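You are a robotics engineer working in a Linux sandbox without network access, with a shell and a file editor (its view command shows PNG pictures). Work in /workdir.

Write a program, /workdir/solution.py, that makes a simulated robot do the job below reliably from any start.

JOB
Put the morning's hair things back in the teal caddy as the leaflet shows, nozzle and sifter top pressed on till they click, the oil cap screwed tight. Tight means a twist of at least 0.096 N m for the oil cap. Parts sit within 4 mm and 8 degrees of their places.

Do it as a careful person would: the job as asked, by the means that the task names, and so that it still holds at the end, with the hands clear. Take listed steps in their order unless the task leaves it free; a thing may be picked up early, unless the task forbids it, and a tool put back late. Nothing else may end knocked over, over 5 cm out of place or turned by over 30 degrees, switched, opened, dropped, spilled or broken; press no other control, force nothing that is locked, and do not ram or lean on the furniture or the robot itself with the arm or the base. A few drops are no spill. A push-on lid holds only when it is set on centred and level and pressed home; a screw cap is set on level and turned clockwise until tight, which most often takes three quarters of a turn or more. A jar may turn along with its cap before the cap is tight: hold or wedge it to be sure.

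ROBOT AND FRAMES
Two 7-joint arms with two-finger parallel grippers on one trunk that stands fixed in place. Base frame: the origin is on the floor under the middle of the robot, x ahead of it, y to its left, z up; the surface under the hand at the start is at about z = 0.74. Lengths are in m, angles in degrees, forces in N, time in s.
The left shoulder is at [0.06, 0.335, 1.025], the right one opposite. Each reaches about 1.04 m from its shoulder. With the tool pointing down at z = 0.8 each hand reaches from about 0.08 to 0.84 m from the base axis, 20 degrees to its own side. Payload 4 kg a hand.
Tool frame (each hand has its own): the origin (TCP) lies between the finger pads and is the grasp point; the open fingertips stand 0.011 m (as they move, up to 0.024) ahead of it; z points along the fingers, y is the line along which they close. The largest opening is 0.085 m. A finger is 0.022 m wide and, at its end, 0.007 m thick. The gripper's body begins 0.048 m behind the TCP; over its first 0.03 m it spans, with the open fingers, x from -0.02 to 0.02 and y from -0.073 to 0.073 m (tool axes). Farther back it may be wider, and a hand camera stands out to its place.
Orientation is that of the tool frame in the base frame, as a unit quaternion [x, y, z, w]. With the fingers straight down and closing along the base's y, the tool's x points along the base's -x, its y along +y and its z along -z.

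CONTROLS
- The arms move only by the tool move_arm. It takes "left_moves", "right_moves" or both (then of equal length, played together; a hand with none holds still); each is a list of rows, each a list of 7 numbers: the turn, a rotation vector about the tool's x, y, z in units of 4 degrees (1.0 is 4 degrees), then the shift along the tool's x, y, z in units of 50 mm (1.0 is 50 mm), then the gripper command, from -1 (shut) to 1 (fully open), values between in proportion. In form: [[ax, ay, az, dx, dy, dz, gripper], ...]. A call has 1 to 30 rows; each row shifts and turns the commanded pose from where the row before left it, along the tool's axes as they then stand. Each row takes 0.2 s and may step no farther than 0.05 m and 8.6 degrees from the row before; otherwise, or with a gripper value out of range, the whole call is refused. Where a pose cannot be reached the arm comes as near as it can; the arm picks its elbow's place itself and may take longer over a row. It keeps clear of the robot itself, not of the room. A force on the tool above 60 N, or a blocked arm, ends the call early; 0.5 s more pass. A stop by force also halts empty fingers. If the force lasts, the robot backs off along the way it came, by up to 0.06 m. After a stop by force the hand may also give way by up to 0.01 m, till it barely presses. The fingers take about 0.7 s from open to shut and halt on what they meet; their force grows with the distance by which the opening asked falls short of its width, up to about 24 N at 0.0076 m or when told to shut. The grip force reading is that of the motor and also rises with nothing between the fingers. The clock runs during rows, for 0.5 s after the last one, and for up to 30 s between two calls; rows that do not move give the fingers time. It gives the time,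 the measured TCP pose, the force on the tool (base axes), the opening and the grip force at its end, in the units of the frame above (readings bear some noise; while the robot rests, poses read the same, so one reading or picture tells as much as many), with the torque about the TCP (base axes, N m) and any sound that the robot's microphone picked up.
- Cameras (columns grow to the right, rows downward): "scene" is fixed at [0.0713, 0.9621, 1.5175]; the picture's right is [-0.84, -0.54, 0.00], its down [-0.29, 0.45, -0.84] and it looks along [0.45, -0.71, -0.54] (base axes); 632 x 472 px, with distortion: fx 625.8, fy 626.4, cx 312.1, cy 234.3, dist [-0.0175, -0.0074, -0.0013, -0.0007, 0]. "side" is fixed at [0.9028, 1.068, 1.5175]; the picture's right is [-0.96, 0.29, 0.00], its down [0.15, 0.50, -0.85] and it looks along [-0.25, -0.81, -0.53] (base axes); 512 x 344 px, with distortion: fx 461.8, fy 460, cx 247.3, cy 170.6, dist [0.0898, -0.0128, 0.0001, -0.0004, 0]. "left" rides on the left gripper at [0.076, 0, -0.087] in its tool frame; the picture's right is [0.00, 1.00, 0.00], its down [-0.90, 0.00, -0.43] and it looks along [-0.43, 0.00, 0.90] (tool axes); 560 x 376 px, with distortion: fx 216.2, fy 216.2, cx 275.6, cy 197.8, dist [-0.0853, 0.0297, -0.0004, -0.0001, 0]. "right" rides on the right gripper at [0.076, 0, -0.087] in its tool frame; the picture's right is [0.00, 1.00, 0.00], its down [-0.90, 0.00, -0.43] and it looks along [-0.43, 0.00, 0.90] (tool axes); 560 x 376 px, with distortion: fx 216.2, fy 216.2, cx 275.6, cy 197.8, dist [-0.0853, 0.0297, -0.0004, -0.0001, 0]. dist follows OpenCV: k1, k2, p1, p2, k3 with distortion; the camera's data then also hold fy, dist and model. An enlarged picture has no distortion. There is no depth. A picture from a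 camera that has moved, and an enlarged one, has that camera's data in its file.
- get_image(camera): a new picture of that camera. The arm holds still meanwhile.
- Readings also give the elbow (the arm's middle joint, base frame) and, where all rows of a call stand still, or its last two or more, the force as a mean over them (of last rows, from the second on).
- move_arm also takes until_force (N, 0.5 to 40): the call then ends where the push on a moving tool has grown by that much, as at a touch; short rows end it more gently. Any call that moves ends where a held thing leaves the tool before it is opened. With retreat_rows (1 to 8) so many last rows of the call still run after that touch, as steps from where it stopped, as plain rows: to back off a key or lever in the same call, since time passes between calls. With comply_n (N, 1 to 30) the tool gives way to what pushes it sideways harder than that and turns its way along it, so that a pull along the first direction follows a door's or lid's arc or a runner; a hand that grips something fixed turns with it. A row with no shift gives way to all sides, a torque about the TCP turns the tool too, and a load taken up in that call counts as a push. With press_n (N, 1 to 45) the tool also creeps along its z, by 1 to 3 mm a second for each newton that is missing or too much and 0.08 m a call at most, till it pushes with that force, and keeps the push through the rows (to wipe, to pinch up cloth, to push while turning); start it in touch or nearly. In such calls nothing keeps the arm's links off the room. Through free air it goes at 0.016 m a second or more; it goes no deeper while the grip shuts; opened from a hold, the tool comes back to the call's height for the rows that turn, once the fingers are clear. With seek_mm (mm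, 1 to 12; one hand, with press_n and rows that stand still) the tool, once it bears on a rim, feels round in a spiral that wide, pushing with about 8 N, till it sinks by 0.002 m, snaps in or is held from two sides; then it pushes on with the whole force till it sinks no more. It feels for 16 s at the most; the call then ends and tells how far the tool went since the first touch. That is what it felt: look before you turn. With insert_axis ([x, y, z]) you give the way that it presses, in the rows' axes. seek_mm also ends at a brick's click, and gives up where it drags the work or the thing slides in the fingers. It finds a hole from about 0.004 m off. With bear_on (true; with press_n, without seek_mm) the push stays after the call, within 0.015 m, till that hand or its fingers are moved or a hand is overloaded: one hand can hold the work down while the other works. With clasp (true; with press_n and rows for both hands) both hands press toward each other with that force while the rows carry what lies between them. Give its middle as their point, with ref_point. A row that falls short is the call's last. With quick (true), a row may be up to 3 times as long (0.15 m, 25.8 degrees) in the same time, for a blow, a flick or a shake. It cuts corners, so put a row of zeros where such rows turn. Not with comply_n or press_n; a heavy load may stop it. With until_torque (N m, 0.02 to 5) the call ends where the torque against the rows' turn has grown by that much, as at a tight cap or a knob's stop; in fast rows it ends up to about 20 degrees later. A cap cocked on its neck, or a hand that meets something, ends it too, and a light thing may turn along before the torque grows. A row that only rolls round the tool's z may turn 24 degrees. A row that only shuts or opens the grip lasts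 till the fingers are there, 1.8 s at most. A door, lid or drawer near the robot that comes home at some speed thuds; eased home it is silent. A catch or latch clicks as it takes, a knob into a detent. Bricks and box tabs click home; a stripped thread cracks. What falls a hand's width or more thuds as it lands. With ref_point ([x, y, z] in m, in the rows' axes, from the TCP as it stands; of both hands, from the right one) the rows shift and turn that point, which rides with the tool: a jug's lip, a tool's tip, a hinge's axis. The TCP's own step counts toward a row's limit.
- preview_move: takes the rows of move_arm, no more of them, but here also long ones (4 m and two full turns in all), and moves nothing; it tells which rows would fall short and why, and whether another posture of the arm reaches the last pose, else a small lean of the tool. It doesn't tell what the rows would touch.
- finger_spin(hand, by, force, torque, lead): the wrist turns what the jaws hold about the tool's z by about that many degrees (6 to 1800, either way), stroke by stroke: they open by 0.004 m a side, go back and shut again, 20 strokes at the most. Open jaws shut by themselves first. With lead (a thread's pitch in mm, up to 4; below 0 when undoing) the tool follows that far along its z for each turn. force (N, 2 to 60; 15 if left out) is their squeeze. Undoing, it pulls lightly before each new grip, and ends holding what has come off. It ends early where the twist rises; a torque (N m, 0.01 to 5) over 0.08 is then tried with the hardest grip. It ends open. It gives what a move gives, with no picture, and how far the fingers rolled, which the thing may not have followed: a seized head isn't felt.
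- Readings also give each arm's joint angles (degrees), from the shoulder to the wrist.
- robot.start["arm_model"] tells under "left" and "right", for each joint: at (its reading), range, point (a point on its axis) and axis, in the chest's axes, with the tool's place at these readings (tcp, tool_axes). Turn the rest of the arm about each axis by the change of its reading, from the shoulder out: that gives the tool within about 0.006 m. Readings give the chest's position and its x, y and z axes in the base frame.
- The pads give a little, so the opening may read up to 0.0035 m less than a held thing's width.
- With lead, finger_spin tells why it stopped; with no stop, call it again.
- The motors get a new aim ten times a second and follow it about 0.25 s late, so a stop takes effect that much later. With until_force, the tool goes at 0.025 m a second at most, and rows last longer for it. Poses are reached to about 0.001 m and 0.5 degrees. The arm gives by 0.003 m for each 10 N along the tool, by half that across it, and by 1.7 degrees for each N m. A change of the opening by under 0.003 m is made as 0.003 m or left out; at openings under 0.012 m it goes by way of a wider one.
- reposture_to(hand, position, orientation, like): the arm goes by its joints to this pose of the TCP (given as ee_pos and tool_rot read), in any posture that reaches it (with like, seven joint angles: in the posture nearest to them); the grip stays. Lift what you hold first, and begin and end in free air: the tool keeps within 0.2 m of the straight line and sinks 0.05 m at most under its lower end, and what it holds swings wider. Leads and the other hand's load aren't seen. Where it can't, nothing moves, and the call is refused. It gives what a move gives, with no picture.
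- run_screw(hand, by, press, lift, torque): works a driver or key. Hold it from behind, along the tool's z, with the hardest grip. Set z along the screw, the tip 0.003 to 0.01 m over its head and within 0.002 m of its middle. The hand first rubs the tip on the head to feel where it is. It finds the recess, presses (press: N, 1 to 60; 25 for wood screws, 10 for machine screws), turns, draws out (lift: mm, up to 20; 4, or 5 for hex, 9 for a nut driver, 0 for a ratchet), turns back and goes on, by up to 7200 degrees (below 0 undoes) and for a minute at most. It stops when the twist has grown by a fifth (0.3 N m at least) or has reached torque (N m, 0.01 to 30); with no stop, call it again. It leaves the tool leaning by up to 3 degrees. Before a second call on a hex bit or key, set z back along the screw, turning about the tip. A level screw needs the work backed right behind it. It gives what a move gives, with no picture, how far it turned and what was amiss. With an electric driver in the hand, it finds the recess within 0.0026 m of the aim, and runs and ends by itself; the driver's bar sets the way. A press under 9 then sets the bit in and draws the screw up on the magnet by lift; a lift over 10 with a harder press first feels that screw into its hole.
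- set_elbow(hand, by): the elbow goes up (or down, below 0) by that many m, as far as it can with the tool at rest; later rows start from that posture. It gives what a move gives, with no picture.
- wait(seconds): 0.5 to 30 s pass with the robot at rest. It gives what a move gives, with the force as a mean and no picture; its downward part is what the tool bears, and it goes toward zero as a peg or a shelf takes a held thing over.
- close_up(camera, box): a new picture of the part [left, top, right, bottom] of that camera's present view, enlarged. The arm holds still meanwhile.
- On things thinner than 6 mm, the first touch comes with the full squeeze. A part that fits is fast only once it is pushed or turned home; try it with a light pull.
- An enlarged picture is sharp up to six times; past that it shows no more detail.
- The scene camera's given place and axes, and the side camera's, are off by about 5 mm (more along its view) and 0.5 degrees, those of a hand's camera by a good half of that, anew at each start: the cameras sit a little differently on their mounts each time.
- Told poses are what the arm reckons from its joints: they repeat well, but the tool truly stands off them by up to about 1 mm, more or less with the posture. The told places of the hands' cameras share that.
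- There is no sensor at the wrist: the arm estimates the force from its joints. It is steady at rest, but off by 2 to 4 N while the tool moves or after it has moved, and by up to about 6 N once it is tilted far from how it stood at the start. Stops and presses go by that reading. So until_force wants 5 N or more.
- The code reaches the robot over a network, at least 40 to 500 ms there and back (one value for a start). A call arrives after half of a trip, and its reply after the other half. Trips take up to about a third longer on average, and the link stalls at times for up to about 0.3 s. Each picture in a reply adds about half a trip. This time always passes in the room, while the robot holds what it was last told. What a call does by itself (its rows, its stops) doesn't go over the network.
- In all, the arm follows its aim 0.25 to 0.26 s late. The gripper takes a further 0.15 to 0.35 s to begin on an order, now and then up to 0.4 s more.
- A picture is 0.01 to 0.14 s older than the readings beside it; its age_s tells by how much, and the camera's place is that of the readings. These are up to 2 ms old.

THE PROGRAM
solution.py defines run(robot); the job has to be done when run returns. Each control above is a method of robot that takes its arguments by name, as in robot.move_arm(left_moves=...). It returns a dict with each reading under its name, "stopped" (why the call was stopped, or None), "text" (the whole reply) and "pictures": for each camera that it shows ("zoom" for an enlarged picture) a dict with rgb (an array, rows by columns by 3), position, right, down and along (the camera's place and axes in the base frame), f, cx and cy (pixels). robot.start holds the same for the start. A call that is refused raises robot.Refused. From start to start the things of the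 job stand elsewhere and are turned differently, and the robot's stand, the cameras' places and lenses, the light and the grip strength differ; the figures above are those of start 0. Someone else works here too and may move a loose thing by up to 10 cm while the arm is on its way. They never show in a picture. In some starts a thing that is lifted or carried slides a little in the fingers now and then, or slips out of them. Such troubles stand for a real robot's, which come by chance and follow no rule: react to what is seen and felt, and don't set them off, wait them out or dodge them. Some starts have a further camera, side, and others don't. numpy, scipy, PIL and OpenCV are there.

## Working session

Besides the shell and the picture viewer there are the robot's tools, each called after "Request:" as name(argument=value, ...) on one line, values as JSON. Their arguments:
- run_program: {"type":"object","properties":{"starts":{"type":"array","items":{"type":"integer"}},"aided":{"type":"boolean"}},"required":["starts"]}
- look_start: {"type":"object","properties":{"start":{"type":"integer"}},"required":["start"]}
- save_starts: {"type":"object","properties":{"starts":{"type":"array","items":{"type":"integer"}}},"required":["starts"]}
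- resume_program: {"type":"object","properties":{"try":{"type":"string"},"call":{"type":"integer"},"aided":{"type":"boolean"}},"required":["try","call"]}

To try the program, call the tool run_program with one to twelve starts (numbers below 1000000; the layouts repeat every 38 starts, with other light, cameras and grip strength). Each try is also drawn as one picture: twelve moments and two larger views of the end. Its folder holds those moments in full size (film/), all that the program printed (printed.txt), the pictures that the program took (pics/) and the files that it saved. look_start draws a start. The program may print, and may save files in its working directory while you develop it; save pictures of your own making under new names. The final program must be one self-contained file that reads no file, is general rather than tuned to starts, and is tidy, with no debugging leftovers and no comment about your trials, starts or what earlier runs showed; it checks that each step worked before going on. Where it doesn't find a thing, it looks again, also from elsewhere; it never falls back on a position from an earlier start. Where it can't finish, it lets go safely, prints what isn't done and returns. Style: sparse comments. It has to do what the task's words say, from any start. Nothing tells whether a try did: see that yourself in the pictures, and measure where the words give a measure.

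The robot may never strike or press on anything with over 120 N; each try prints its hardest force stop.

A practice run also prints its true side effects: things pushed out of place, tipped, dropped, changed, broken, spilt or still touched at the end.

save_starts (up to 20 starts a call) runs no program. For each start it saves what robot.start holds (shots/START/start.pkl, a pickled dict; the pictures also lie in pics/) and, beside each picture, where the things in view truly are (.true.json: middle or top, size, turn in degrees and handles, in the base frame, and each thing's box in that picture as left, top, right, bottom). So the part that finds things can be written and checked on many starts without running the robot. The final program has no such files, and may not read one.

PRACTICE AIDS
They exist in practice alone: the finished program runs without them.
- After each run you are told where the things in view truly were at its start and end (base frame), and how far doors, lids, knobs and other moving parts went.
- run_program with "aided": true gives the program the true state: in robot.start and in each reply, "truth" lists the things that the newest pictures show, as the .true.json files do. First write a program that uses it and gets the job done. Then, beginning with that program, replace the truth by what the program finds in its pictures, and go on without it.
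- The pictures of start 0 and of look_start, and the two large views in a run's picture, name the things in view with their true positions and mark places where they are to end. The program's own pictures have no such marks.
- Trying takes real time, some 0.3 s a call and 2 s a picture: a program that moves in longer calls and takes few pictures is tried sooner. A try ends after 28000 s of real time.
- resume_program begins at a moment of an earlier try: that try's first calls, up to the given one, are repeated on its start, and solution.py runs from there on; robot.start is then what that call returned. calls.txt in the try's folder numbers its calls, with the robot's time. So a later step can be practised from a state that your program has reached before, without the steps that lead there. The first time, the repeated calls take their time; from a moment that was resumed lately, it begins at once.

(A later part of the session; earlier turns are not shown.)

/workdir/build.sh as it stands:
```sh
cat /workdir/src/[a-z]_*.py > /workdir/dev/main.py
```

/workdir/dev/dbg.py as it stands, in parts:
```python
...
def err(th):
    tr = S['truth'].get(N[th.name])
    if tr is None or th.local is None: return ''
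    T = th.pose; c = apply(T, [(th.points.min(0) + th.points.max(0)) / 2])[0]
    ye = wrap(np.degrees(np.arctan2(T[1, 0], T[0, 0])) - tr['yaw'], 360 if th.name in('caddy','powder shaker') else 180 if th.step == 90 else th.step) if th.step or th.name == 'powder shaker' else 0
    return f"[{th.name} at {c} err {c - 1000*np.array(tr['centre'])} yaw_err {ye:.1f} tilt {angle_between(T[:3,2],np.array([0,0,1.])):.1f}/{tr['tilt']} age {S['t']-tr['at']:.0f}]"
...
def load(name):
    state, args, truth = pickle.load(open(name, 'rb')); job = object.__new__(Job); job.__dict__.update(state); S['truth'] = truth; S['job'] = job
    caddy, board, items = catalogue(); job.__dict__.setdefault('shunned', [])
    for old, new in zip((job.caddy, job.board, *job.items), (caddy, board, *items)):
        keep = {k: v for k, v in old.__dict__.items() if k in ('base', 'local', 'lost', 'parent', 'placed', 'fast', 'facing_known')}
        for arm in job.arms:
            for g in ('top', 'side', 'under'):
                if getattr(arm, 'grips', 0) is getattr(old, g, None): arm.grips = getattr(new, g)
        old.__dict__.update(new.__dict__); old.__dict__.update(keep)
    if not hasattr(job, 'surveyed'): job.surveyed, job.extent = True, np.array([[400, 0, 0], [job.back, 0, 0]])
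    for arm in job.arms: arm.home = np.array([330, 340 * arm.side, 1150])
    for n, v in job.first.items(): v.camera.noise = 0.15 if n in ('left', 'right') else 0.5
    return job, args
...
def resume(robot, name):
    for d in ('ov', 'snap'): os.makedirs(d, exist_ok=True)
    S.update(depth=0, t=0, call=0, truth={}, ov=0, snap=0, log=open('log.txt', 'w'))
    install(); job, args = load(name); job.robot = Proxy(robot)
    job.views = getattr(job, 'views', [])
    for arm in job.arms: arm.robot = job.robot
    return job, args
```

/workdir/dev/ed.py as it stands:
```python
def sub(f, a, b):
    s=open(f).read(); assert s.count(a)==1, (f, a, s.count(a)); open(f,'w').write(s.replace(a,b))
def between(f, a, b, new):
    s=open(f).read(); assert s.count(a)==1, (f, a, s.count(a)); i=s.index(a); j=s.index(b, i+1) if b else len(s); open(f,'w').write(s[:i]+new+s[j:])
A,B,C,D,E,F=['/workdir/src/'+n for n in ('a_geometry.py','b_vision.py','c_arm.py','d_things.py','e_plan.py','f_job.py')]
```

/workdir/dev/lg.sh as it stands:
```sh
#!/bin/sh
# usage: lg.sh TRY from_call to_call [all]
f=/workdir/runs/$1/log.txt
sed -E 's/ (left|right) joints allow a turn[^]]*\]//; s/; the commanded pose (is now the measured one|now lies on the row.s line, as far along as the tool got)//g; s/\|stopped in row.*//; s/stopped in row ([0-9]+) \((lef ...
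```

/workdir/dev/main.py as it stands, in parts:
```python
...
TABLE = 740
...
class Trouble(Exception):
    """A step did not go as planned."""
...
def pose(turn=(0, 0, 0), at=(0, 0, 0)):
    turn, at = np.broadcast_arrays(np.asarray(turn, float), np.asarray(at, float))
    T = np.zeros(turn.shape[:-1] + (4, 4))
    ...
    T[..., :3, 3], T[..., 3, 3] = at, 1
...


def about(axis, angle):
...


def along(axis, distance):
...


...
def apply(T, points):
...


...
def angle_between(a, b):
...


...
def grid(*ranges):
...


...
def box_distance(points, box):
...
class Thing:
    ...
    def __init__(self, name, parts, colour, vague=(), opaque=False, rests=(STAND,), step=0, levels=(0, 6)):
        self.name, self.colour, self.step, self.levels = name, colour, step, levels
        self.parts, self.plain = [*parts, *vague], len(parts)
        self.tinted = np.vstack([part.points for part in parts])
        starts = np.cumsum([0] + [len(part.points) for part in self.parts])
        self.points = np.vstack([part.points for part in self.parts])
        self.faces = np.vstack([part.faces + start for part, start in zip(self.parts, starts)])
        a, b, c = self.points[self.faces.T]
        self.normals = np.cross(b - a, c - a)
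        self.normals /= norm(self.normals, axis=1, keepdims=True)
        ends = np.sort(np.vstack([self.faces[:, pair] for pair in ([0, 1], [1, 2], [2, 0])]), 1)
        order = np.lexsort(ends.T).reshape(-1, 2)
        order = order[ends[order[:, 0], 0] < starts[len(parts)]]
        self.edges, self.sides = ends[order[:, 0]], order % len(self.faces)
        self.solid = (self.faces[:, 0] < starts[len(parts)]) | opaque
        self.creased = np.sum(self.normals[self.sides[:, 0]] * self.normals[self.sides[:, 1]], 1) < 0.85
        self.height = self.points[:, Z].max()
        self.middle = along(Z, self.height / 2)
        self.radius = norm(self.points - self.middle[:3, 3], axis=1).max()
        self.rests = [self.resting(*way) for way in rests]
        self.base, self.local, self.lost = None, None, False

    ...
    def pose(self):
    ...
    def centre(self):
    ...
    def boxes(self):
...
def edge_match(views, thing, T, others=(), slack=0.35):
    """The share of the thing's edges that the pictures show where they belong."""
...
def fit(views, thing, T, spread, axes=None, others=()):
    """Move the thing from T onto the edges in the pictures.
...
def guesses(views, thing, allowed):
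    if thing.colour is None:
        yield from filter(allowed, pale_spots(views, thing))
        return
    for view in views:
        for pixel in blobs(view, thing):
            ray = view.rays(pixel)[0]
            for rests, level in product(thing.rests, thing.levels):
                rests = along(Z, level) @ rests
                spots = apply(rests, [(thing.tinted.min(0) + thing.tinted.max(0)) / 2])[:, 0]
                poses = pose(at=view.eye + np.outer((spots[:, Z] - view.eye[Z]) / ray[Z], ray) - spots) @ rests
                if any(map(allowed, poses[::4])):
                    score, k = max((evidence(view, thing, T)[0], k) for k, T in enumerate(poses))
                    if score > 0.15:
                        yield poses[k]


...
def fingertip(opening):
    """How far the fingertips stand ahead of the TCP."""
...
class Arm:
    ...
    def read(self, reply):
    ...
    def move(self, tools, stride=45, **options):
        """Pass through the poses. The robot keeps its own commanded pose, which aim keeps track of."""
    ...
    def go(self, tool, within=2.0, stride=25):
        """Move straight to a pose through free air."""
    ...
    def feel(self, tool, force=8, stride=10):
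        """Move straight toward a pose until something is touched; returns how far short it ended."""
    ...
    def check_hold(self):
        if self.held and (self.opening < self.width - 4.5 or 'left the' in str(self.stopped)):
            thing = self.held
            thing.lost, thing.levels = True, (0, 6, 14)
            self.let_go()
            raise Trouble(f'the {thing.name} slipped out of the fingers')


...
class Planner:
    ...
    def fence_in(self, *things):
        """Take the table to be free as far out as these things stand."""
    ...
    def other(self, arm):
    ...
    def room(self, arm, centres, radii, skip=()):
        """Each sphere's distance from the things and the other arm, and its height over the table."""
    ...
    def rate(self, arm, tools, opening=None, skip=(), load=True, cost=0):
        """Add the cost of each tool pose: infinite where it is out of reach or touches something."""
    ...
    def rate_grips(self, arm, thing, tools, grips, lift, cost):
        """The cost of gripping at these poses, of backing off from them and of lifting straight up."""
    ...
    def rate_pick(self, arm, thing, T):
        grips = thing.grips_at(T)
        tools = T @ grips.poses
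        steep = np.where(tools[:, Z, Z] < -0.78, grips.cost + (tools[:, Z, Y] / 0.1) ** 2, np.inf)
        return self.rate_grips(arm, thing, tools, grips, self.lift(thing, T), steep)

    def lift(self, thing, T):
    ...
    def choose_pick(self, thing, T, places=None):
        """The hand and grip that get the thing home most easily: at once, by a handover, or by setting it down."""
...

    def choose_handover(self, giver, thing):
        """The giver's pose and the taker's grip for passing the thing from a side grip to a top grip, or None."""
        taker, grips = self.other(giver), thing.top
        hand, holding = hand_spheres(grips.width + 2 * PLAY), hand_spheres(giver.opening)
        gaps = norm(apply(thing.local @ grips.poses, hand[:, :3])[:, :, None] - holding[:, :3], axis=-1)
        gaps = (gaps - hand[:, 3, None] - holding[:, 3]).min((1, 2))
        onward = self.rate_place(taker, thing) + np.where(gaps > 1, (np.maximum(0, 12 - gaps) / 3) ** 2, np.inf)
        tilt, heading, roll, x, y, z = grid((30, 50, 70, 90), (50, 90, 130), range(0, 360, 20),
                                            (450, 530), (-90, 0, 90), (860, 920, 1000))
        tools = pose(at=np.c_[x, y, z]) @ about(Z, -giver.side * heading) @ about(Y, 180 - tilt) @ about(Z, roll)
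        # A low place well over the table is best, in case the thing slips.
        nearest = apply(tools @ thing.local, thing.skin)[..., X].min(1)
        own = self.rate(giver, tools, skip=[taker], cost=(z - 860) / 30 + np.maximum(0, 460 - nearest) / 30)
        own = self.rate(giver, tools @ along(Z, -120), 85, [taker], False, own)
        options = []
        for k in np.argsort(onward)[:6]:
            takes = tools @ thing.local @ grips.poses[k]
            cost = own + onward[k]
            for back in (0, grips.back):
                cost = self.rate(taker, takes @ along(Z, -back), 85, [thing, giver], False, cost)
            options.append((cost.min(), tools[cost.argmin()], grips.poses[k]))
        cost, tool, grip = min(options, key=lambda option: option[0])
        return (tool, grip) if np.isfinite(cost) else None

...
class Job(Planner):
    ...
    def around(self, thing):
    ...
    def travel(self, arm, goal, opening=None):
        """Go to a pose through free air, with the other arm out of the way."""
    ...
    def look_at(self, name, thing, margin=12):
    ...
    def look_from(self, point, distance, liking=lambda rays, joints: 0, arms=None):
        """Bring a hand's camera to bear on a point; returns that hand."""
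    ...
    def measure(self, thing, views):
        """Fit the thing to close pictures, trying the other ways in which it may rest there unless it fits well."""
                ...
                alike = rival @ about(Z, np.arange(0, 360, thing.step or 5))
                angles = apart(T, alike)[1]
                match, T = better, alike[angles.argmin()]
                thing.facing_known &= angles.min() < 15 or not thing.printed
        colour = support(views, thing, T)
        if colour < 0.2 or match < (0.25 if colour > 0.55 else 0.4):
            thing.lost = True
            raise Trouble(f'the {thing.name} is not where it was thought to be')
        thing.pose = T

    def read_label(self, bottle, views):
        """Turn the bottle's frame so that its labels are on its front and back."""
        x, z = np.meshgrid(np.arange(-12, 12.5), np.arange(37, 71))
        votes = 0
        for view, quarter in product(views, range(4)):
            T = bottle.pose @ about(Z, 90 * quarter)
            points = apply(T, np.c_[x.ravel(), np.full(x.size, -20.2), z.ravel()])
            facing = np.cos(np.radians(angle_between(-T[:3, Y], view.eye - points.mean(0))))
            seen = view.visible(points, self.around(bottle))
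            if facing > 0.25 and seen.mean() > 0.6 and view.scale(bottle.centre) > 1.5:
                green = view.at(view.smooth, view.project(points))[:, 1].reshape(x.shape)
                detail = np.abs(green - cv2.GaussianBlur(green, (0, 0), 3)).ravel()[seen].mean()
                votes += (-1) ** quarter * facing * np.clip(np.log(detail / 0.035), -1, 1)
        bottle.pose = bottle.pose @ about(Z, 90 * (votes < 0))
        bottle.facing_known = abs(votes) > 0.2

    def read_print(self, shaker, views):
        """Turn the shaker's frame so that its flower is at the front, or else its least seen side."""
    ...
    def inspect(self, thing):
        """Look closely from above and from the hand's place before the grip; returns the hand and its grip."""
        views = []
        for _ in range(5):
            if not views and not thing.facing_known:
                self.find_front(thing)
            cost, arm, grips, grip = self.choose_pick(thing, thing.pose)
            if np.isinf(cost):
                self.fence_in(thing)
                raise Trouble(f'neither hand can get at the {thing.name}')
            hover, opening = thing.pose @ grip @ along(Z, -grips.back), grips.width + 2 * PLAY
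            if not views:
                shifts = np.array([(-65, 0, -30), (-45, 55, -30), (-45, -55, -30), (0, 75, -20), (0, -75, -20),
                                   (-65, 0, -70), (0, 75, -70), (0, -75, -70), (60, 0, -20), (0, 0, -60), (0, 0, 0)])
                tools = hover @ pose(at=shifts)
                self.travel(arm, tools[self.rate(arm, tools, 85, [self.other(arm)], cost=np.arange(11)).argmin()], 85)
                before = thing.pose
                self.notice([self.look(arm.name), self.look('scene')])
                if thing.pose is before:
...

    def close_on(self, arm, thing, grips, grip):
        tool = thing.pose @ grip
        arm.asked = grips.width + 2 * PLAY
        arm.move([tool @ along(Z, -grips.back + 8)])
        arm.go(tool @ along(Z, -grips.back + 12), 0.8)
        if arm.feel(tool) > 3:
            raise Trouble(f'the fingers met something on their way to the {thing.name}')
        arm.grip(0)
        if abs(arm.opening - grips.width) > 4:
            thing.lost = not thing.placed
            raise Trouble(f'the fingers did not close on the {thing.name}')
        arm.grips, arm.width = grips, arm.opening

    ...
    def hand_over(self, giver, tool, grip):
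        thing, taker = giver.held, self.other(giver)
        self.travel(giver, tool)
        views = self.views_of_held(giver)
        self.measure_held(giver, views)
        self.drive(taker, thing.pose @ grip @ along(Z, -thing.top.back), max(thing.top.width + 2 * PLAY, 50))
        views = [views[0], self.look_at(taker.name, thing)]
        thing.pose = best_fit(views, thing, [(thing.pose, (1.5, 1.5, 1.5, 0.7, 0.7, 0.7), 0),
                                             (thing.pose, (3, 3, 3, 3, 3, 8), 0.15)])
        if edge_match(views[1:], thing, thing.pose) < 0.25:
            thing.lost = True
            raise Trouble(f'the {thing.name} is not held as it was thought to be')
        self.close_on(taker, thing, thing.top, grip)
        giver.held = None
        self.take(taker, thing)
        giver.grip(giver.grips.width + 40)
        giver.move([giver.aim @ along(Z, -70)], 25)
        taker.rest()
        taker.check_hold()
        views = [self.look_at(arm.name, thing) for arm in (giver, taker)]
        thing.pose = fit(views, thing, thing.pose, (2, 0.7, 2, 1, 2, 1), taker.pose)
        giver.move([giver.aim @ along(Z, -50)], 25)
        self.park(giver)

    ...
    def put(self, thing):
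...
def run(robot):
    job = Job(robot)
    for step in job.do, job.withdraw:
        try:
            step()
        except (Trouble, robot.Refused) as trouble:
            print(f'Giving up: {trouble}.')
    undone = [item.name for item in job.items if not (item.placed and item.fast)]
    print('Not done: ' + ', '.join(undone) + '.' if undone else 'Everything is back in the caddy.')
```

View /workdir/tmp/a.png

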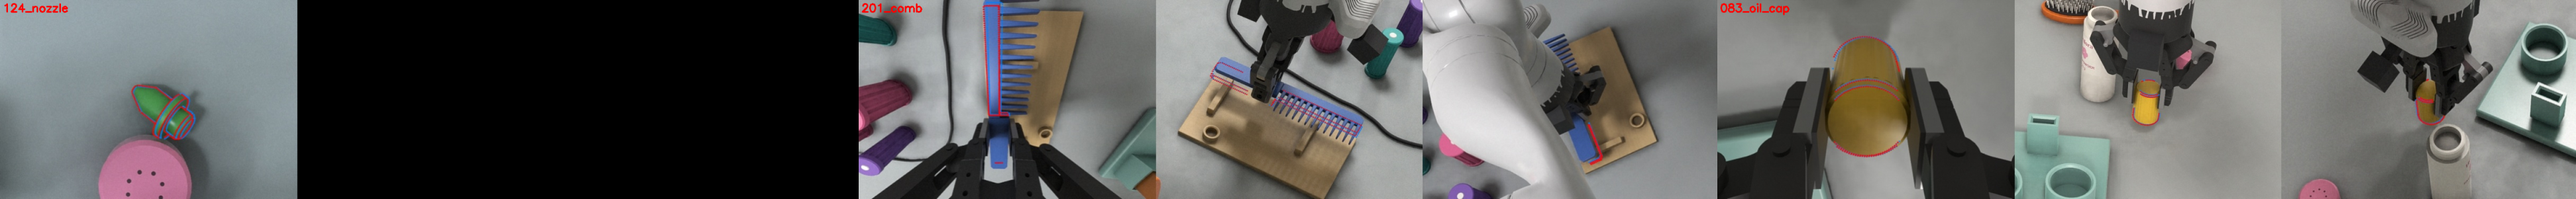

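```bash
cd /workdir && PYTHONPATH=dev:$PYTHONPATH python - <<'EOF'
from ed import *
sub(A,"self.base, self.local, self.lost = None, None, False","self.base, self.local, self.lost, self.fallen = None, None, False, False")
sub(B,"product(thing.rests, thing.levels):","product(thing.rests, (0, 6, 14) if thing.fallen else thing.levels):")
sub(C,"thing.lost, thing.levels = True, (0, 6, 14)","thing.lost = thing.fallen = True")
sub(E,'''        return self.rate_grips(arm, thing, tools, grips, self.lift(thing, T), steep)
''','''        cost = self.rate_grips(arm, thing, tools, grips, self.lift(thing, T), steep)
        looking = self.rate(arm, tools @ along(Z, -grips.back), 70, [thing, self.other(arm)], False, cost)
        return np.where(np.isfinite(looking), cost, np.inf)
''')
sub(E,'''    def choose_handover(''','''    def choose_push(self, thing):
        """The hand, and its poses before and after, for pushing a thing along the table to where it can be gripped."""
        heading, length, roll, lean = grid(range(0, 360, 15), (40, 80), range(0, 360, 90), (-20, 0, 20))
        skin, low = apply(thing.pose, thing.skin), apply(thing.pose, thing.points)[:, Z].min()
        lanes = pose(at=(*thing.centre[:2], max(low, TABLE))) @ about(Z, heading)
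        pushes = [lanes @ along(X, share * length) @ inv(lanes) for share in (0, 0.1, 0.3, 0.6, 1)]
        moved = apply(np.array(pushes), skin)
        gaps = np.minimum(self.room(self.arms[0], moved, 0, [thing, self.arms[1]])[0],
                          box_distance(moved, self.board.boxes()[0])).min(-1)
        free = (gaps > np.minimum(gaps[0], 5) - 1.5).all(0) & (moved[-1, ..., X].min(1) > 335)
        cost = np.where(free, length / 20 + np.abs(lean) / 5 - np.minimum(gaps[-1], 40) / 4, np.inf)
        ahead, aside, _ = apply(inv(lanes), skin).T
        starts = (lanes @ along(X, np.min(ahead * (np.abs(aside) < 14), 0) - 16) @ along(Z, 1.5 + np.abs(lean) / 5)
                  @ about(Z, roll) @ about(Y, 180 + lean) @ along(Z, -fingertip(0)))
        costs = np.array([np.max([self.rate(arm, push @ starts, 0, [thing, self.other(arm)], cost=cost)
                                  for push in (along(Z, 100), *pushes[::2])], 0) for arm in self.arms])
        for k in np.argsort(costs.min(0))[:40]:
            if np.isfinite(costs[:, k].min()) and any(
                    np.isfinite(self.rate_pick(arm, thing, pushes[-1][k] @ thing.pose)).any() for arm in self.arms):
                return self.arms[costs[:, k].argmin()], starts[k], pushes[-1][k] @ starts[k]
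        raise Trouble(f'neither hand can get at the {thing.name}')

    def choose_handover(''')
sub(F,'''                self.fence_in(thing)
                raise Trouble(f'neither hand can get at the {thing.name}')
''','''                self.make_room(thing)
                raise Trouble(f'the {thing.name} could not be gripped where it was')
''')
sub(F,'''    def close_on(self''','''    def make_room(self, thing):
        """Look again at a thing that cannot be gripped, and if need be push it into the open with shut fingers."""
        self.measure(thing, [self.look_at(self.look_from(thing.centre, 220).name, thing, 22)])
        self.fence_in(thing)
        if np.isinf(self.choose_pick(thing, thing.pose)[0]):
            arm, start, end = self.choose_push(thing)
            self.travel(arm, along(Z, 100) @ start, 0)
            arm.go(along(Z, 30) @ start)
            if arm.feel(start) < 3:
                arm.feel(end, 10)
            arm.move([along(Z, 100) @ arm.aim], 25)
            thing.lost = True

    def close_on(self''')
sub(F,'''            raise Trouble(f'the fingers met something''','''            self.shunned.append((arm, tool))
            raise Trouble(f'the fingers met something''')
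sub(F,'''        thing.pose = T

    def read_label(''','''        thing.pose = T
        self.tell_ends(thing, views)

    def tell_ends(self, thing, views):
        """Check which end of a lid that has fallen is the open one; returns whether it was thought to be the other."""
        if not (thing.fallen and thing.joint and thing.colour and len(thing.rests) > 2):
            return False
        others, scores = self.around(thing), []
        flipped = thing.pose @ thing.middle @ about(X, 180) @ inv(thing.middle)
        flipped = fit(views, thing, flipped, (2, 2, 2, 1, 1, 0.01), others=others)
        for T in thing.pose, flipped:
            # An open end shows more edges, so it is harder to match.
            scores.append(sum(edge_match([view], thing, T, others) + 0.03 * np.cos(
                np.radians(angle_between(T[:3, Z], thing.centre - view.eye))) for view in views))
        if scores[1] > scores[0]:
            thing.pose = flipped
        return scores[1] > scores[0]

    def read_label(''')
sub(F,'''        self.close_on(taker, thing, thing.top, grip)
''','''        if self.tell_ends(thing, views[1:]):
            raise Trouble(f'the {thing.name} is held by its top')
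        self.close_on(taker, thing, thing.top, grip)
''')
sub('dev/dbg.py',"'placed', 'fast', 'facing_known')","'placed', 'fast', 'facing_known', 'fallen', 'misses')")
EOF
sh build.sh; cat > /tmp/p.py <<'EOF'
import sys; sys.path[:0]=['/workdir/dev']
from dbg import *
for f in sys.argv[1:]:
    job,a=load(f); th=a[0]; t=time.time(); print(dbg.err(th), th.pose[:3,2].round(2).tolist())
    try:
        arm,s,e=job.choose_push(th); print(arm.name,s[:3,3],e[:3,3],s[:3,2].round(2).tolist(),s[:3,1].round(2).tolist(),time.time()-t)
    except Trouble as x: print(x,time.time()-t)
EOF
python /tmp/p.py runs/023_start69/snap/058_choose_pick.pkl runs/023_start73/snap/138_choose_pick.pkl runs/023_start74/snap/059_choose_pick.pkl
cat > /tmp/f2.py <<'EOF'
import sys; sys.path[:0]=['/workdir/dev']
from dbg import *
for f in sys.argv[1:]:
  for flip in 0,180:
    job,(th,views)=load(f); th.fallen=True; th.pose=th.pose@th.middle@about(X,flip)@inv(th.middle)
    job.measure(th,views); print(f,flip,th.pose[:3,2].round(2).tolist(),dbg.err(th))
EOF
python /tmp/f2.py runs/023_start72/snap/{098,100,105,107}_measure.pkl runs/023_start65/snap/06[24]_measure.pkl runs/023_start75/snap/035_measure.pkl
```

```text
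Traceback (most recent call last):
  File "/tmp/p.py", line 4, in <module>
    job,a=load(f); th=a[0]; t=time.time(); print(dbg.err(th), th.pose[:3,2].round(2).tolist())
                                                 ^^^
NameError: name 'dbg' is not defined
Traceback (most recent call last):
  File "/tmp/f2.py", line 6, in <module>
    job.measure(th,views); print(f,flip,th.pose[:3,2].round(2).tolist(),dbg.err(th))
                                                                        ^^^
NameError: name 'dbg' is not defined
```

```bash
cd /workdir && sed -i 's/dbg.err/err/' /tmp/p.py /tmp/f2.py; python /tmp/p.py runs/023_start69/snap/058_choose_pick.pkl runs/023_start73/snap/138_choose_pick.pkl runs/023_start74/snap/059_choose_pick.pkl; python /tmp/f2.py runs/023_start72/snap/{098,100,105,107}_measure.pkl runs/023_start65/snap/06[24]_measure.pkl runs/023_start75/snap/035_measure.pkl
```

```text
[nozzle at [495.1 -88.3 748.1] err [ 1.1 -0.3  0.1] yaw_err 0.0 tilt 110.0/110 age -340] [0.54, 0.77, -0.34]
right [505.8 -48.  767.8] [ 485.1 -125.3  767.8] [-0.09, -0.33, -0.94] [0.97, -0.26, 0.0] 0.8703725337982178
[comb at [636.7 341.5 743. ] err [ 0.7 -0.5 -0. ] yaw_err -0.9 tilt 90.0/90 age -609] [0.93, -0.37, 0.0]
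left [715.6 349.9 765.2] [635.6 349.9 765.2] [-0.0, -0.0, -1.0] [1.0, -0.0, 0.0] 1.405545711517334
[oil cap at [ 597.2 -108.5  754.7] err [ 3.2 -0.5 -0.3] yaw_err 0.0 tilt 90.0/90 age -340] [0.98, 0.21, 0.0]
right [ 556.6 -100.4  767.8] [ 636.6 -100.4  767.8] [-0.0, -0.34, -0.94] [1.0, -0.0, 0.0] 0.6581342220306396
runs/023_start72/snap/098_measure.pkl 0 [-0.0, -0.0, 1.0] [sifter top at [ 578.8 -176.6  750.3] err [ 0.8 -1.6  0.3] yaw_err 0.0 tilt 0.0/0 age -542]
runs/023_start72/snap/098_measure.pkl 180 [-0.0, -0.0, 1.0] [sifter top at [ 578.8 -176.6  750.4] err [ 0.8 -1.6  0.4] yaw_err 0.0 tilt 0.2/0 age -542]
runs/023_start72/snap/100_measure.pkl 0 [-0.0, 0.0, 1.0] [sifter top at [ 578.8 -176.6  750.4] err [ 0.8 -1.6  0.4] yaw_err 0.0 tilt 0.1/0 age -544]
runs/023_start72/snap/100_measure.pkl 180 [-0.01, 0.0, 1.0] [sifter top at [ 578.8 -176.6  750.5] err [ 0.8 -1.6  0.5] yaw_err 0.0 tilt 0.4/0 age -544]
runs/023_start72/snap/105_measure.pkl 0 [-0.0, 0.01, -1.0] [sifter top at [627.  -97.1 750.2] err [ 1.  -1.1  0.2] yaw_err 0.0 tilt 179.6/180 age -571]
runs/023_start72/snap/105_measure.pkl 180 [-0.0, 0.0, -1.0] [sifter top at [626.9 -97.1 750.2] err [ 0.9 -1.1  0.2] yaw_err 0.0 tilt 180.0/180 age -571]
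runs/023_start72/snap/107_measure.pkl 0 [0.0, 0.0, -1.0] [sifter top at [626.9 -97.2 750.3] err [ 0.9 -1.2  0.3] yaw_err 0.0 tilt 179.9/180 age -574]
runs/023_start72/snap/107_measure.pkl 180 [0.0, 0.0, -1.0] [sifter top at [626.9 -97.3 750.4] err [ 0.9 -1.3  0.4] yaw_err 0.0 tilt 179.9/180 age -574]
runs/023_start65/snap/062_measure.pkl 0 [0.99, -0.13, 0.0] [oil cap at [614.2  90.6 755.5] err [ 1.2 -1.4  1.5] yaw_err 0.0 tilt 90.0/90 age -379]
runs/023_start65/snap/062_measure.pkl 180 [0.99, -0.13, 0.0] [oil cap at [614.3  90.6 756.2] err [ 1.3 -1.4  2.2] yaw_err 0.0 tilt 89.9/90 age -379]
runs/023_start65/snap/064_measure.pkl 0 [0.99, -0.14, 0.0] [oil cap at [614.3  91.1 755.3] err [ 1.3 -0.9  1.3] yaw_err 0.0 tilt 90.0/90 age -385]
runs/023_start65/snap/064_measure.pkl 180 [0.99, -0.14, -0.0] [oil cap at [614.3  91.1 755.3] err [ 1.3 -0.9  1.3] yaw_err 0.0 tilt 90.0/90 age -385]
runs/023_start75/snap/035_measure.pkl 0 [0.0, 0.0, 1.0] [oil cap at [700.2 124.9 762. ] err [ 0.2 -0.1  0. ] yaw_err 0.0 tilt 0.2/0 age -162]
runs/023_start75/snap/035_measure.pkl 180 [0.01, 0.0, 1.0] [oil cap at [700.1 124.9 762.2] err [ 0.1 -0.1  0.2] yaw_err 0.0 tilt 0.4/0 age -162]
```

```bash
cd /workdir && cat dev/solution_dbg.py; echo '{}' > dev/hooks.json; cat > dev/solution_res.py <<'EOF'
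import sys, json
sys.path[:0] = ['/workdir/dev']
import dbg
from dbg import *
def run(robot):
    cases = json.load(open('/workdir/dev/resume.json'))
    t = robot.start['time_s']
    for snap_, when in cases:
        if abs(when - t) < 0.3: break
    else: print('no case', t); return
    job, args = dbg.resume(robot, '/workdir/runs/' + snap_)
    th = args[0] if isinstance(args[0], Thing) else args[0].held
    th.fallen = True
    for arm in job.arms: arm.read(robot.start)
    for step in (lambda: job.put(th)), job.withdraw:
        try: step()
        except Trouble as e: print('Giving up', e)
    print(th.name, th.placed, th.fast, err(th))
EOF
cp dev/solution_res.py solution.py
grep -E "choose_pick (nozzle|comb|oil cap)" runs/023_start{69,73,74}/log.txt | awk '{print $1,$2,$3,$NF}' | tail -40 | awk '!s[$1 int(NR/100)]++ || 1' | tail -32; sed -n 1047p runs/023_start72/log.txt; grep -E "^ *(392|202|446|200)\b" runs/023_start{72,69,73,74}/calls.txt | cut -c1-150
```

```text
import sys
sys.path.insert(0, '/workdir/dev')
from dbg import run
runs/023_start69/log.txt: 330.6 c196 snap/055_choose_pick.pkl
runs/023_start69/log.txt: 334.1 c198 snap/056_choose_pick.pkl
runs/023_start69/log.txt: 337.4 c200 snap/057_choose_pick.pkl
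runs/023_start69/log.txt: 340.2 c202 snap/058_choose_pick.pkl
runs/023_start73/log.txt: 139.3 c101 snap/030_choose_pick.pkl
runs/023_start73/log.txt: 142.9 c105 snap/033_choose_pick.pkl
runs/023_start73/log.txt: 184.8 c131 snap/042_choose_pick.pkl
runs/023_start73/log.txt: 187.6 c135 snap/045_choose_pick.pkl
runs/023_start73/log.txt: 556.5 c408 snap/123_choose_pick.pkl
runs/023_start73/log.txt: 560.8 c412 snap/126_choose_pick.pkl
runs/023_start73/log.txt: 589.5 c430 snap/130_choose_pick.pkl
runs/023_start73/log.txt: 593.0 c432 snap/131_choose_pick.pkl
runs/023_start73/log.txt: 595.4 c434 snap/132_choose_pick.pkl
runs/023_start73/log.txt: 597.9 c436 snap/133_choose_pick.pkl
runs/023_start73/log.txt: 600.3 c438 snap/134_choose_pick.pkl
runs/023_start73/log.txt: 603.3 c440 snap/135_choose_pick.pkl
runs/023_start73/log.txt: 605.4 c442 snap/136_choose_pick.pkl
runs/023_start73/log.txt: 607.2 c444 snap/137_choose_pick.pkl
runs/023_start73/log.txt: 609.1 c446 snap/138_choose_pick.pkl
runs/023_start74/log.txt: 215.2 c128 snap/032_choose_pick.pkl
runs/023_start74/log.txt: 223.9 c133 snap/035_choose_pick.pkl
runs/023_start74/log.txt: 278.5 c159 snap/044_choose_pick.pkl
runs/023_start74/log.txt: 282.1 c163 snap/047_choose_pick.pkl
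runs/023_start74/log.txt: 313.0 c184 snap/051_choose_pick.pkl
runs/023_start74/log.txt: 318.6 c186 snap/052_choose_pick.pkl
runs/023_start74/log.txt: 321.9 c188 snap/053_choose_pick.pkl
runs/023_start74/log.txt: 325.2 c190 snap/054_choose_pick.pkl
runs/023_start74/log.txt: 328.3 c192 snap/055_choose_pick.pkl
runs/023_start74/log.txt: 331.7 c194 snap/056_choose_pick.pkl
runs/023_start74/log.txt: 334.4 c196 snap/057_choose_pick.pkl
runs/023_start74/log.txt: 337.0 c198 snap/058_choose_pick.pkl
runs/023_start74/log.txt: 339.6 c200 snap/059_choose_pick.pkl
 564.9 c392            choose_pick sifter top [628.4 -96.5 740. ] snap/103_choose_pick.pkl
runs/023_start72/calls.txt:200 294.1 s move_arm
runs/023_start72/calls.txt:202 298.3 s move_arm
runs/023_start72/calls.txt:392 566.1 s close_up
runs/023_start72/calls.txt:446 650.0 s close_up
runs/023_start69/calls.txt:200 335.9 s move_arm
runs/023_start69/calls.txt:202 339.1 s move_arm
runs/023_start73/calls.txt:200 272.5 s move_arm
runs/023_start73/calls.txt:202 277.0 s move_arm
runs/023_start73/calls.txt:392 540.2 s move_arm
runs/023_start73/calls.txt:446 606.4 s move_arm
runs/023_start74/calls.txt:200 337.0 s move_arm
runs/023_start74/calls.txt:202 339.6 s move_arm
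```

```bash
cd /workdir && grep -E " (330\.6|589\.5|313\.0|564\.9) s" runs/023_start{69,73,74,72}/calls.txt; grep -A4 " 564.9 s" runs/023_start72/calls.txt;  grep -A4 " 589.5 s" runs/023_start73/calls.txt; grep -A4 " 313.0 s" runs/023_start74/calls.txt; grep -c DROP runs/023_start{69,73,74,72}/log.txt
```

```text
runs/023_start69/calls.txt:197 330.6 s move_arm
runs/023_start73/calls.txt:234 330.6 s close_up
runs/023_start73/calls.txt:429 589.5 s move_arm
runs/023_start74/calls.txt:182 313.0 s move_arm
runs/023_start72/calls.txt:387 564.9 s move_arm
387 564.9 s move_arm
388 565.0 s get_image
389 565.3 s close_up
390 565.6 s get_image
391 565.9 s get_image
429 589.5 s move_arm
430 589.6 s get_image
431 589.9 s close_up
432 590.1 s get_image
433 590.3 s get_image
182 313.0 s move_arm
183 313.3 s get_image
184 313.9 s close_up
185 314.4 s get_image
186 314.8 s get_image
runs/023_start69/log.txt:1
runs/023_start73/log.txt:3
runs/023_start74/log.txt:2
runs/023_start72/log.txt:2
```

```bash
cd /workdir && echo '[["023_start69/snap/055_choose_pick.pkl",330.6],["023_start73/snap/130_choose_pick.pkl",589.5],["023_start74/snap/051_choose_pick.pkl",313.0],["023_start72/snap/103_choose_pick.pkl",564.9]]' > dev/resume.json
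```

```text
(no output)
```

Request:
resume_program(try="023_start69", call=197, aided=true)

```text
start 69: the program ran to its end; ended at 451 s after 65 calls; force stops 0; side effects: none; picture: runs/024_start69/film.png
truly, at the start (base frame, m): hair care caddy middle [0.437, 0.137, 0.774], turned 89.0 degrees; coconut oil bottle middle [0.61, 0.206, 0.794], turned -78.0 degrees; powder shaker middle [0.604, -0.028, 0.798], turned 153.0 degrees; hair band jar middle [0.667, 0.069, 0.769], turned 64.0 degrees; small hairbrush middle [0.587, -0.184, 0.752], turned -80.0 degrees; wide-tooth comb middle [0.527, 0.431, 0.759], turned -100.0 degrees; dripper nozzle middle [0.547, 0.109, 0.754], turned -153.0 degrees; oil cap middle [0.555, 0.281, 0.762], turned -165.0 degrees; sifter top middle [0.462, -0.081, 0.75], turned 62.0 degrees; wooden rest middle [0.523, 0.408, 0.748], turned -100.0 degrees
truly, at the end (base frame, m): hair care caddy middle [0.437, 0.137, 0.774], turned 89.0 degrees; coconut oil bottle middle [0.467, 0.055, 0.808], turned 88.0 degrees; powder shaker middle [0.604, -0.028, 0.798], turned 153.0 degrees; hair band jar middle [0.667, 0.069, 0.769], turned 64.0 degrees; small hairbrush middle [0.587, -0.184, 0.752], turned -80.0 degrees; wide-tooth comb middle [0.527, 0.431, 0.759], turned -100.0 degrees; dripper nozzle middle [0.467, 0.055, 0.869], turned 166.0 degrees; oil cap middle [0.555, 0.281, 0.762], turned -165.0 degrees; sifter top middle [0.462, -0.081, 0.75], turned 62.0 degrees
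Trouble: the nozzle could not be gripped where it was.
nozzle True True [nozzle at [467.6  55.  869.7] err [ 0.6 -0.   0.7] yaw_err 0.0 tilt 0.0/0 age 0]
```

Request:
resume_program(try="023_start74", call=182, aided=true)

```text
start 74: the program ran to its end; ended at 556 s after 138 calls; force stops 0; side effects: none; picture: runs/025_start74/film.png
truly, at the start (base frame, m): hair care caddy middle [0.659, 0.021, 0.774], turned -170.0 degrees; coconut oil bottle middle [0.437, 0.131, 0.794], turned 152.0 degrees; powder shaker middle [0.591, -0.161, 0.798], turned 129.0 degrees; hair band jar middle [0.605, -0.405, 0.769], turned -77.0 degrees; small hairbrush middle [0.623, -0.311, 0.752], turned -86.0 degrees; wide-tooth comb middle [0.586, 0.322, 0.759], turned -85.0 degrees; dripper nozzle middle [0.641, 0.205, 0.754], turned 35.0 degrees; oil cap middle [0.523, -0.106, 0.762], turned 112.0 degrees; sifter top middle [0.489, -0.252, 0.75], turned 126.0 degrees; wooden rest middle [0.588, 0.3, 0.748], turned -85.0 degrees; medium heated roller middle [0.588, 0.46, 0.771], turned 90.0 degrees
truly, at the end (base frame, m): hair care caddy middle [0.66, 0.02, 0.774], turned -171.0 degrees; coconut oil bottle middle [0.736, 0.063, 0.808], turned 7.0 degrees; powder shaker middle [0.592, -0.161, 0.798], turned 129.0 degrees; hair band jar middle [0.605, -0.405, 0.769], turned -77.0 degrees; small hairbrush middle [0.623, -0.311, 0.752], turned -86.0 degrees; wide-tooth comb middle [0.586, 0.322, 0.759], turned -85.0 degrees; dripper nozzle middle [0.736, 0.063, 0.87], turned -121.0 degrees; oil cap middle [0.736, 0.063, 0.867], turned -22.0 degrees; sifter top middle [0.489, -0.252, 0.75], turned 126.0 degrees
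Trouble: the oil cap could not be gripped where it was.
oil cap True True [oil cap at [738.   62.9 866.9] err [ 2.  -0.1 -0.1] yaw_err 0.0 tilt 0.0/0 age 0]
```

Request:
resume_program(try="023_start73", call=429, aided=true)

```text
start 73: the program ran to its end; ended at 833 s after 143 calls; force stops 0; side effects: none; picture: runs/026_start73/film.png
truly, at the start (base frame, m): hair care caddy middle [0.636, 0.141, 0.774], turned -89.0 degrees; coconut oil bottle middle [0.428, 0.189, 0.794], turned -113.0 degrees; powder shaker middle [0.698, -0.079, 0.798], turned -141.0 degrees; hair band jar middle [0.445, -0.058, 0.769], turned 88.0 degrees; small hairbrush middle [0.701, -0.165, 0.752], turned -93.0 degrees; wide-tooth comb middle [0.683, 0.464, 0.759], turned -80.0 degrees; dripper nozzle middle [0.774, 0.335, 0.754], turned 12.0 degrees; oil cap middle [0.784, 0.093, 0.762], turned -101.0 degrees; sifter top middle [0.766, 0.011, 0.75], turned -37.0 degrees; wooden rest middle [0.686, 0.441, 0.748], turned -80.0 degrees; medium heated roller middle [0.588, 0.61, 0.771], turned 90.0 degrees; large heated roller middle [0.658, 0.61, 0.771], turned 90.0 degrees; heater lead middle [0.681, 0.575, 0.743]; small heated roller middle [0.728, 0.61, 0.771], turned 90.0 degrees; large heated roller middle [0.588, 0.68, 0.771], turned 90.0 degrees; small heated roller middle [0.658, 0.68, 0.771], turned 90.0 degrees
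truly, at the end (base frame, m): hair care caddy middle [0.636, 0.141, 0.774], turned -89.0 degrees; coconut oil bottle middle [0.604, 0.222, 0.808], turned -91.0 degrees; powder shaker middle [0.607, 0.058, 0.812], turned -88.0 degrees; hair band jar middle [0.602, 0.141, 0.783], turned 104.0 degrees; small hairbrush middle [0.672, 0.186, 0.839], turned -88.0 degrees; wide-tooth comb middle [0.414, 0.102, 0.743], turned 108.0 degrees; oil cap middle [0.604, 0.222, 0.867], turned -83.0 degrees; sifter top middle [0.607, 0.058, 0.869], turned -20.0 degrees
Trouble: neither hand can get at the comb.
Trouble: neither hand can get at the comb.
Trouble: neither hand can get at the comb.
Trouble: neither hand can get at the comb.
Trouble: neither hand can get at the comb.
Trouble: neither hand can get at the comb.
Trouble: the comb could not be gripped where it was.
Trouble: the comb could not be gripped where it was.
Trouble: the comb did not go in.
Trouble: the right hand did not get where it was sent.
Giving up the comb could not be put back
comb False False [comb at [425.5  97.8 743. ] err [11.5 -4.2  0. ] yaw_err 12.0 tilt 90.0/90 age 0]
```

Request:
resume_program(try="023_start72", call=387, aided=true)

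```text
start 72: the program ran to its end; ended at 718 s after 94 calls; force stops 0; side effects: none; picture: runs/027_start72/film.png
truly, at the start (base frame, m): hair care caddy middle [0.711, 0.026, 0.774], turned -122.0 degrees; coconut oil bottle middle [0.511, -0.054, 0.794], turned 82.0 degrees; powder shaker middle [0.699, -0.364, 0.798], turned 93.0 degrees; hair band jar middle [0.793, -0.202, 0.769], turned -29.0 degrees; small hairbrush middle [0.677, -0.285, 0.752], turned -93.0 degrees; wide-tooth comb middle [0.611, 0.333, 0.759], turned -85.0 degrees; dripper nozzle middle [0.79, 0.261, 0.754], turned 110.0 degrees; oil cap middle [0.744, 0.229, 0.762], turned -79.0 degrees; sifter top middle [0.578, -0.175, 0.75], turned -160.0 degrees; wooden rest middle [0.612, 0.31, 0.748], turned -85.0 degrees
truly, at the end (base frame, m): hair care caddy middle [0.711, 0.026, 0.774], turned -122.0 degrees; coconut oil bottle middle [0.728, 0.111, 0.808], turned 56.0 degrees; powder shaker middle [0.643, -0.029, 0.812], turned -122.0 degrees; hair band jar middle [0.793, -0.202, 0.769], turned -29.0 degrees; small hairbrush middle [0.677, -0.285, 0.752], turned -93.0 degrees; wide-tooth comb middle [0.611, 0.333, 0.759], turned -85.0 degrees; dripper nozzle middle [0.728, 0.112, 0.871], turned 98.0 degrees; oil cap middle [0.728, 0.111, 0.867], turned -99.0 degrees; sifter top middle [0.643, -0.029, 0.869], turned -77.0 degrees
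Trouble: the sifter top is held by its top.
sifter top True True [sifter top at [642.9 -29.8 869.3] err [-0.1 -0.8  0.3] yaw_err 0.0 tilt 0.1/0 age 0]
```

```bash
cd /workdir && sh dev/lg.sh 027_start72 0 70 | grep -v "^>" | cut -c1-170 | head -70
```

```text
c0 put sifter top 
c0 choose_pick sifter top [628.4 -96.5 740. ] 001_choose_pick
c0 = choose_pick (5.55,right,Grips,[-1.1 -2. 25.8])
c1 > right=11 -> [688.4 -143.2 827. ] o=85.2 F=[0.8 -0.2 2.4] q=[24 55 23 62 -28 62 -118] 
c4 fit sifter top moved [0.1 -1.6 1.4] [0.1 -0. -0. ] match [0.8] 001_sifter_top
c4 fit sifter top moved [0.2 -2.3 2.3] [0.2 0. 0. ] match [0.83] 002_sifter_top
c4 tell_ends sifter top (View) 
c4 fit sifter top moved [0.1 0.8 0.9] [0.1 -0.1 -0. ] match [0.86] 003_sifter_top
c4 = tell_ends True [sifter top at [627.1 -97.4 750.5] err [1.1 -1.4 0.5] yaw_err 0.0 tilt 179.8/180]
c4 = measure None [sifter top at [627.1 -97.4 750.5] err [1.1 -1.4 0.5] yaw_err 0.0 tilt 179.8/180]
c4 choose_pick sifter top [627.1 -97.5 760.5] 004_choose_pick
c4 = choose_pick (4.09,right,Grips,[-1.1 2. -14.8])
c5 > right=2 -> [622.2 -105.6 824.9] o=69.9 F=[0.8 -0.5 0.2] q=[31 49 23 77 -28 54 -120] 
c6 fit sifter top moved [-0. -0.2 0.2] [-0. -0. 0.] match [0.83, 0.86] 004_sifter_top
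c6 fit sifter top moved [-0. -0.3 0.3] [0.1 0.1 -0. ] match [0.85, 0.85] 005_sifter_top
c6 tell_ends sifter top (View,View) 
c6 fit sifter top moved [0. 0.1 1.9] [-0.1 -0. 0. ] match [0.83, 0.83] 006_sifter_top
c6 = tell_ends False [sifter top at [627.1 -97.2 750.2] err [1.1 -1.2 0.2] yaw_err 0.0 tilt 179.8/180]
c6 = measure None [sifter top at [627.1 -97.2 750.2] err [1.1 -1.2 0.2] yaw_err 0.0 tilt 179.8/180]
c7 > right=1 -> [622.6 -104.3 817. ] o=58.0 F=[0.1 -0.3 -0.3] q=[31 50 23 77 -29 53 -120] 
c8 > right=1 -> [623.3 -104.3 811.8] o=58.0 F=[0.2 0.1 0.8] q=[31 50 22 77 -29 53 -119] 
c9 > right=1 -> [623.2 -103.9 812.3] o=58.0 F=[0.8 0.5 1.6] q=[31 50 22 77 -29 53 -119] 
c10 > right=4 until_force=8 -> [626. -98.9 774.9] o=58.0 F=[0.6 -0.2 0.8] q=[30 54 21 77 -31 49 -118] 
c11 > right=1 -> [626. -99.2 775. ] o=41.6 F=[0.7 0.1 0.6] q=[30 54 21 77 -31 49 -118] 
c12 > right=3 -> [626.6 -99.1 799.9] o=41.6 F=[0.6 -1.7 -0.1] q=[31 52 22 76 -30 52 -120] 
c15 fit sifter top moved [0.7 -0.1 -1. ] [-0.5 0.2 -0. ] match [0.91, 0.88, 0.0] 007_sifter_top
c15 fit sifter top moved [0.7 -0.1 -1. ] [-0.6 0.1 -0. ] match [0.91, 0.88, 0.0] 008_sifter_top
c15 fit sifter top moved [0.7 -0.1 -1. ] [-0.5 0.1 -0. ] match [0.91, 0.87, 0.0] 009_sifter_top
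c15 choose_handover right sifter top 007_choose_handover
c15 = choose_handover ([530. 90. 860.],[-1.6 -1.6 25.8])
c15 hand_over right [530. 90. 860.] [-1.6 -1.6 25.8] 
c16 > right=17 -> [529.8 90.4 860. ] o=41.6 F=[2.7 -2.6 4.7] q=[2 73 -17 93 -93 72 -94] 
c19 fit sifter top moved [0.3 -0.8 0.7] [0.6 0.1 -0. ] match [0.91, 0.88, 0.92] 010_sifter_top
c19 fit sifter top moved [0.3 -0.8 0.7] [0.7 0.2 -0. ] match [0.92, 0.83, 0.92] 011_sifter_top
c19 fit sifter top moved [0.3 -0.8 0.7] [0.7 0.2 -0. ] match [0.92, 0.83, 0.92] 012_sifter_top
c20 > left=25 -> [521.7 173. 865.3] o=58.4 F=[2.5 2.1 -0.1] q=[-18 64 2 103 -78 88 -17] 
c21 fit sifter top moved [0.2 -0.4 0.6] [0.2 0.1 -0. ] match [0.88, 0.36] 013_sifter_top
c21 fit sifter top moved [-1.3 -0.4 1.1] [-1.1 -3.5 6.2] match [0.74, 0.91] 014_sifter_top
c21 tell_ends sifter top (View) 
c21 fit sifter top moved [-2. -0.4 0.5] [0.2 0.4 0. ] match [0.35] 015_sifter_top
c21 = tell_ends True [sifter top at [528.7 115. 861.4] err [-0.3 -1. 0.4] yaw_err 0.0 tilt 88.7/92]
c21 raised Trouble the sifter top is held by its top
c22 > left=1 -> [521.7 172.8 865.6] o=72.4 F=[2.5 2.1 -0.1] q=[-18 64 2 103 -78 88 -17] 
c23 > left=4 -> [513.8 232.8 871.9] o=72.4 F=[1.7 2.3 -1.5] q=[-23 64 6 100 -72 93 -18] 
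c24 > right=2 -> [529.9 90.4 884.8] o=41.6 F=[3.3 -3. 5.2] q=[2 70 -17 95 -93 72 -95] 
c28 fit sifter top moved [1. 0.6 1. ] [-0.4 -0. 0. ] match [0.57, 0.45, 0.64, 0.19] 016_sifter_top
c28 fit sifter top moved [0.7 1.8 -2.6] [1.2 -0.3 -0.1] match [0.54, 0.34, 0.54, 0.34] 017_sifter_top
c28 fit sifter top moved [1.9 0.3 1.6] [-0.8 -0.2 0. ] match [0.91, 0.5, 0.7, 0.19] 018_sifter_top
c28 choose_handover right sifter top 010_choose_handover
c28 = choose_handover None
c28 set_down right 
c32 fit sifter top moved [-0. -0.1 0.1] [0.1 -0. 0. ] match [0.91, 0.46, 0.72, 0.25] 019_sifter_top
c32 fit sifter top moved [-0. -0.1 0.1] [0.2 -0. 0. ] match [0.91, 0.46, 0.71, 0.25] 020_sifter_top
c32 fit sifter top moved [-0. -0.1 0.1] [0.1 -0. 0.1] match [0.91, 0.46, 0.71, 0.24] 021_sifter_top
c32 choose_stand right sifter top [0. 0. 740.] 0 012_choose_stand
c32 = choose_stand [460. 30. 740.]
c33 > left=16 -> [330.1 340.3 1150.1] o=72.4 F=[1.3 -0.3 0.9] q=[1 -6 3 93 0 93 -19] 
c34 > right=19 -> [459.7 26.6 797.2] o=40.4 F=[0. -1. 0.9] q=[44 44 10 92 -21 42 -107] 
c37 fit sifter top moved [-1.1 -1.9 1. ] [0.8 -0.7 0. ] match [0.86, 0.7, 1.0] 022_sifter_top
c37 fit sifter top moved [-1.1 -1.9 1. ] [0.9 -0.8 0. ] match [0.88, 0.69, 1.0] 023_sifter_top
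c37 fit sifter top moved [-1.1 -1.9 3. ] [0.9 -0.8 0. ] match [0.88, 0.68, 1.0] 024_sifter_top
c38 > right=3 until_force=6 -> [459.8 28.6 774.7] o=40.4 F=[0.9 -0.2 0.8] q=[44 47 10 92 -21 40 -107] STOP r3 touch
c39 > right=1 -> [459.8 28.7 774.7] o=58.0 F=[0.9 0. 0.2] q=[44 47 10 92 -21 41 -107] 
c40 > right=3 -> [460.6 22.1 824.1] o=58.0 F=[0.1 -0.2 0.2] q=[45 42 12 91 -20 46 -108] 
c40 choose_pick sifter top [460. 30. 740.] 014_choose_pick
c40 = choose_pick (1.57,right,Grips,[-0. -0. 24.5])
c41 > right=3 -> [437.5 91. 836.9] o=84.8 F=[0.4 -0.6 0.4] q=[55 46 13 78 -11 57 -110] 
c44 fit sifter top moved [-0.4 0.7 -0.4] [0. -0. 0.] match [0.43] 025_sifter_top
c44 fit sifter top moved [0.1 1. 2.2] [1.5 -0.8 0. ] match [0.53] 026_sifter_top
c44 tell_ends sifter top (View) 
```

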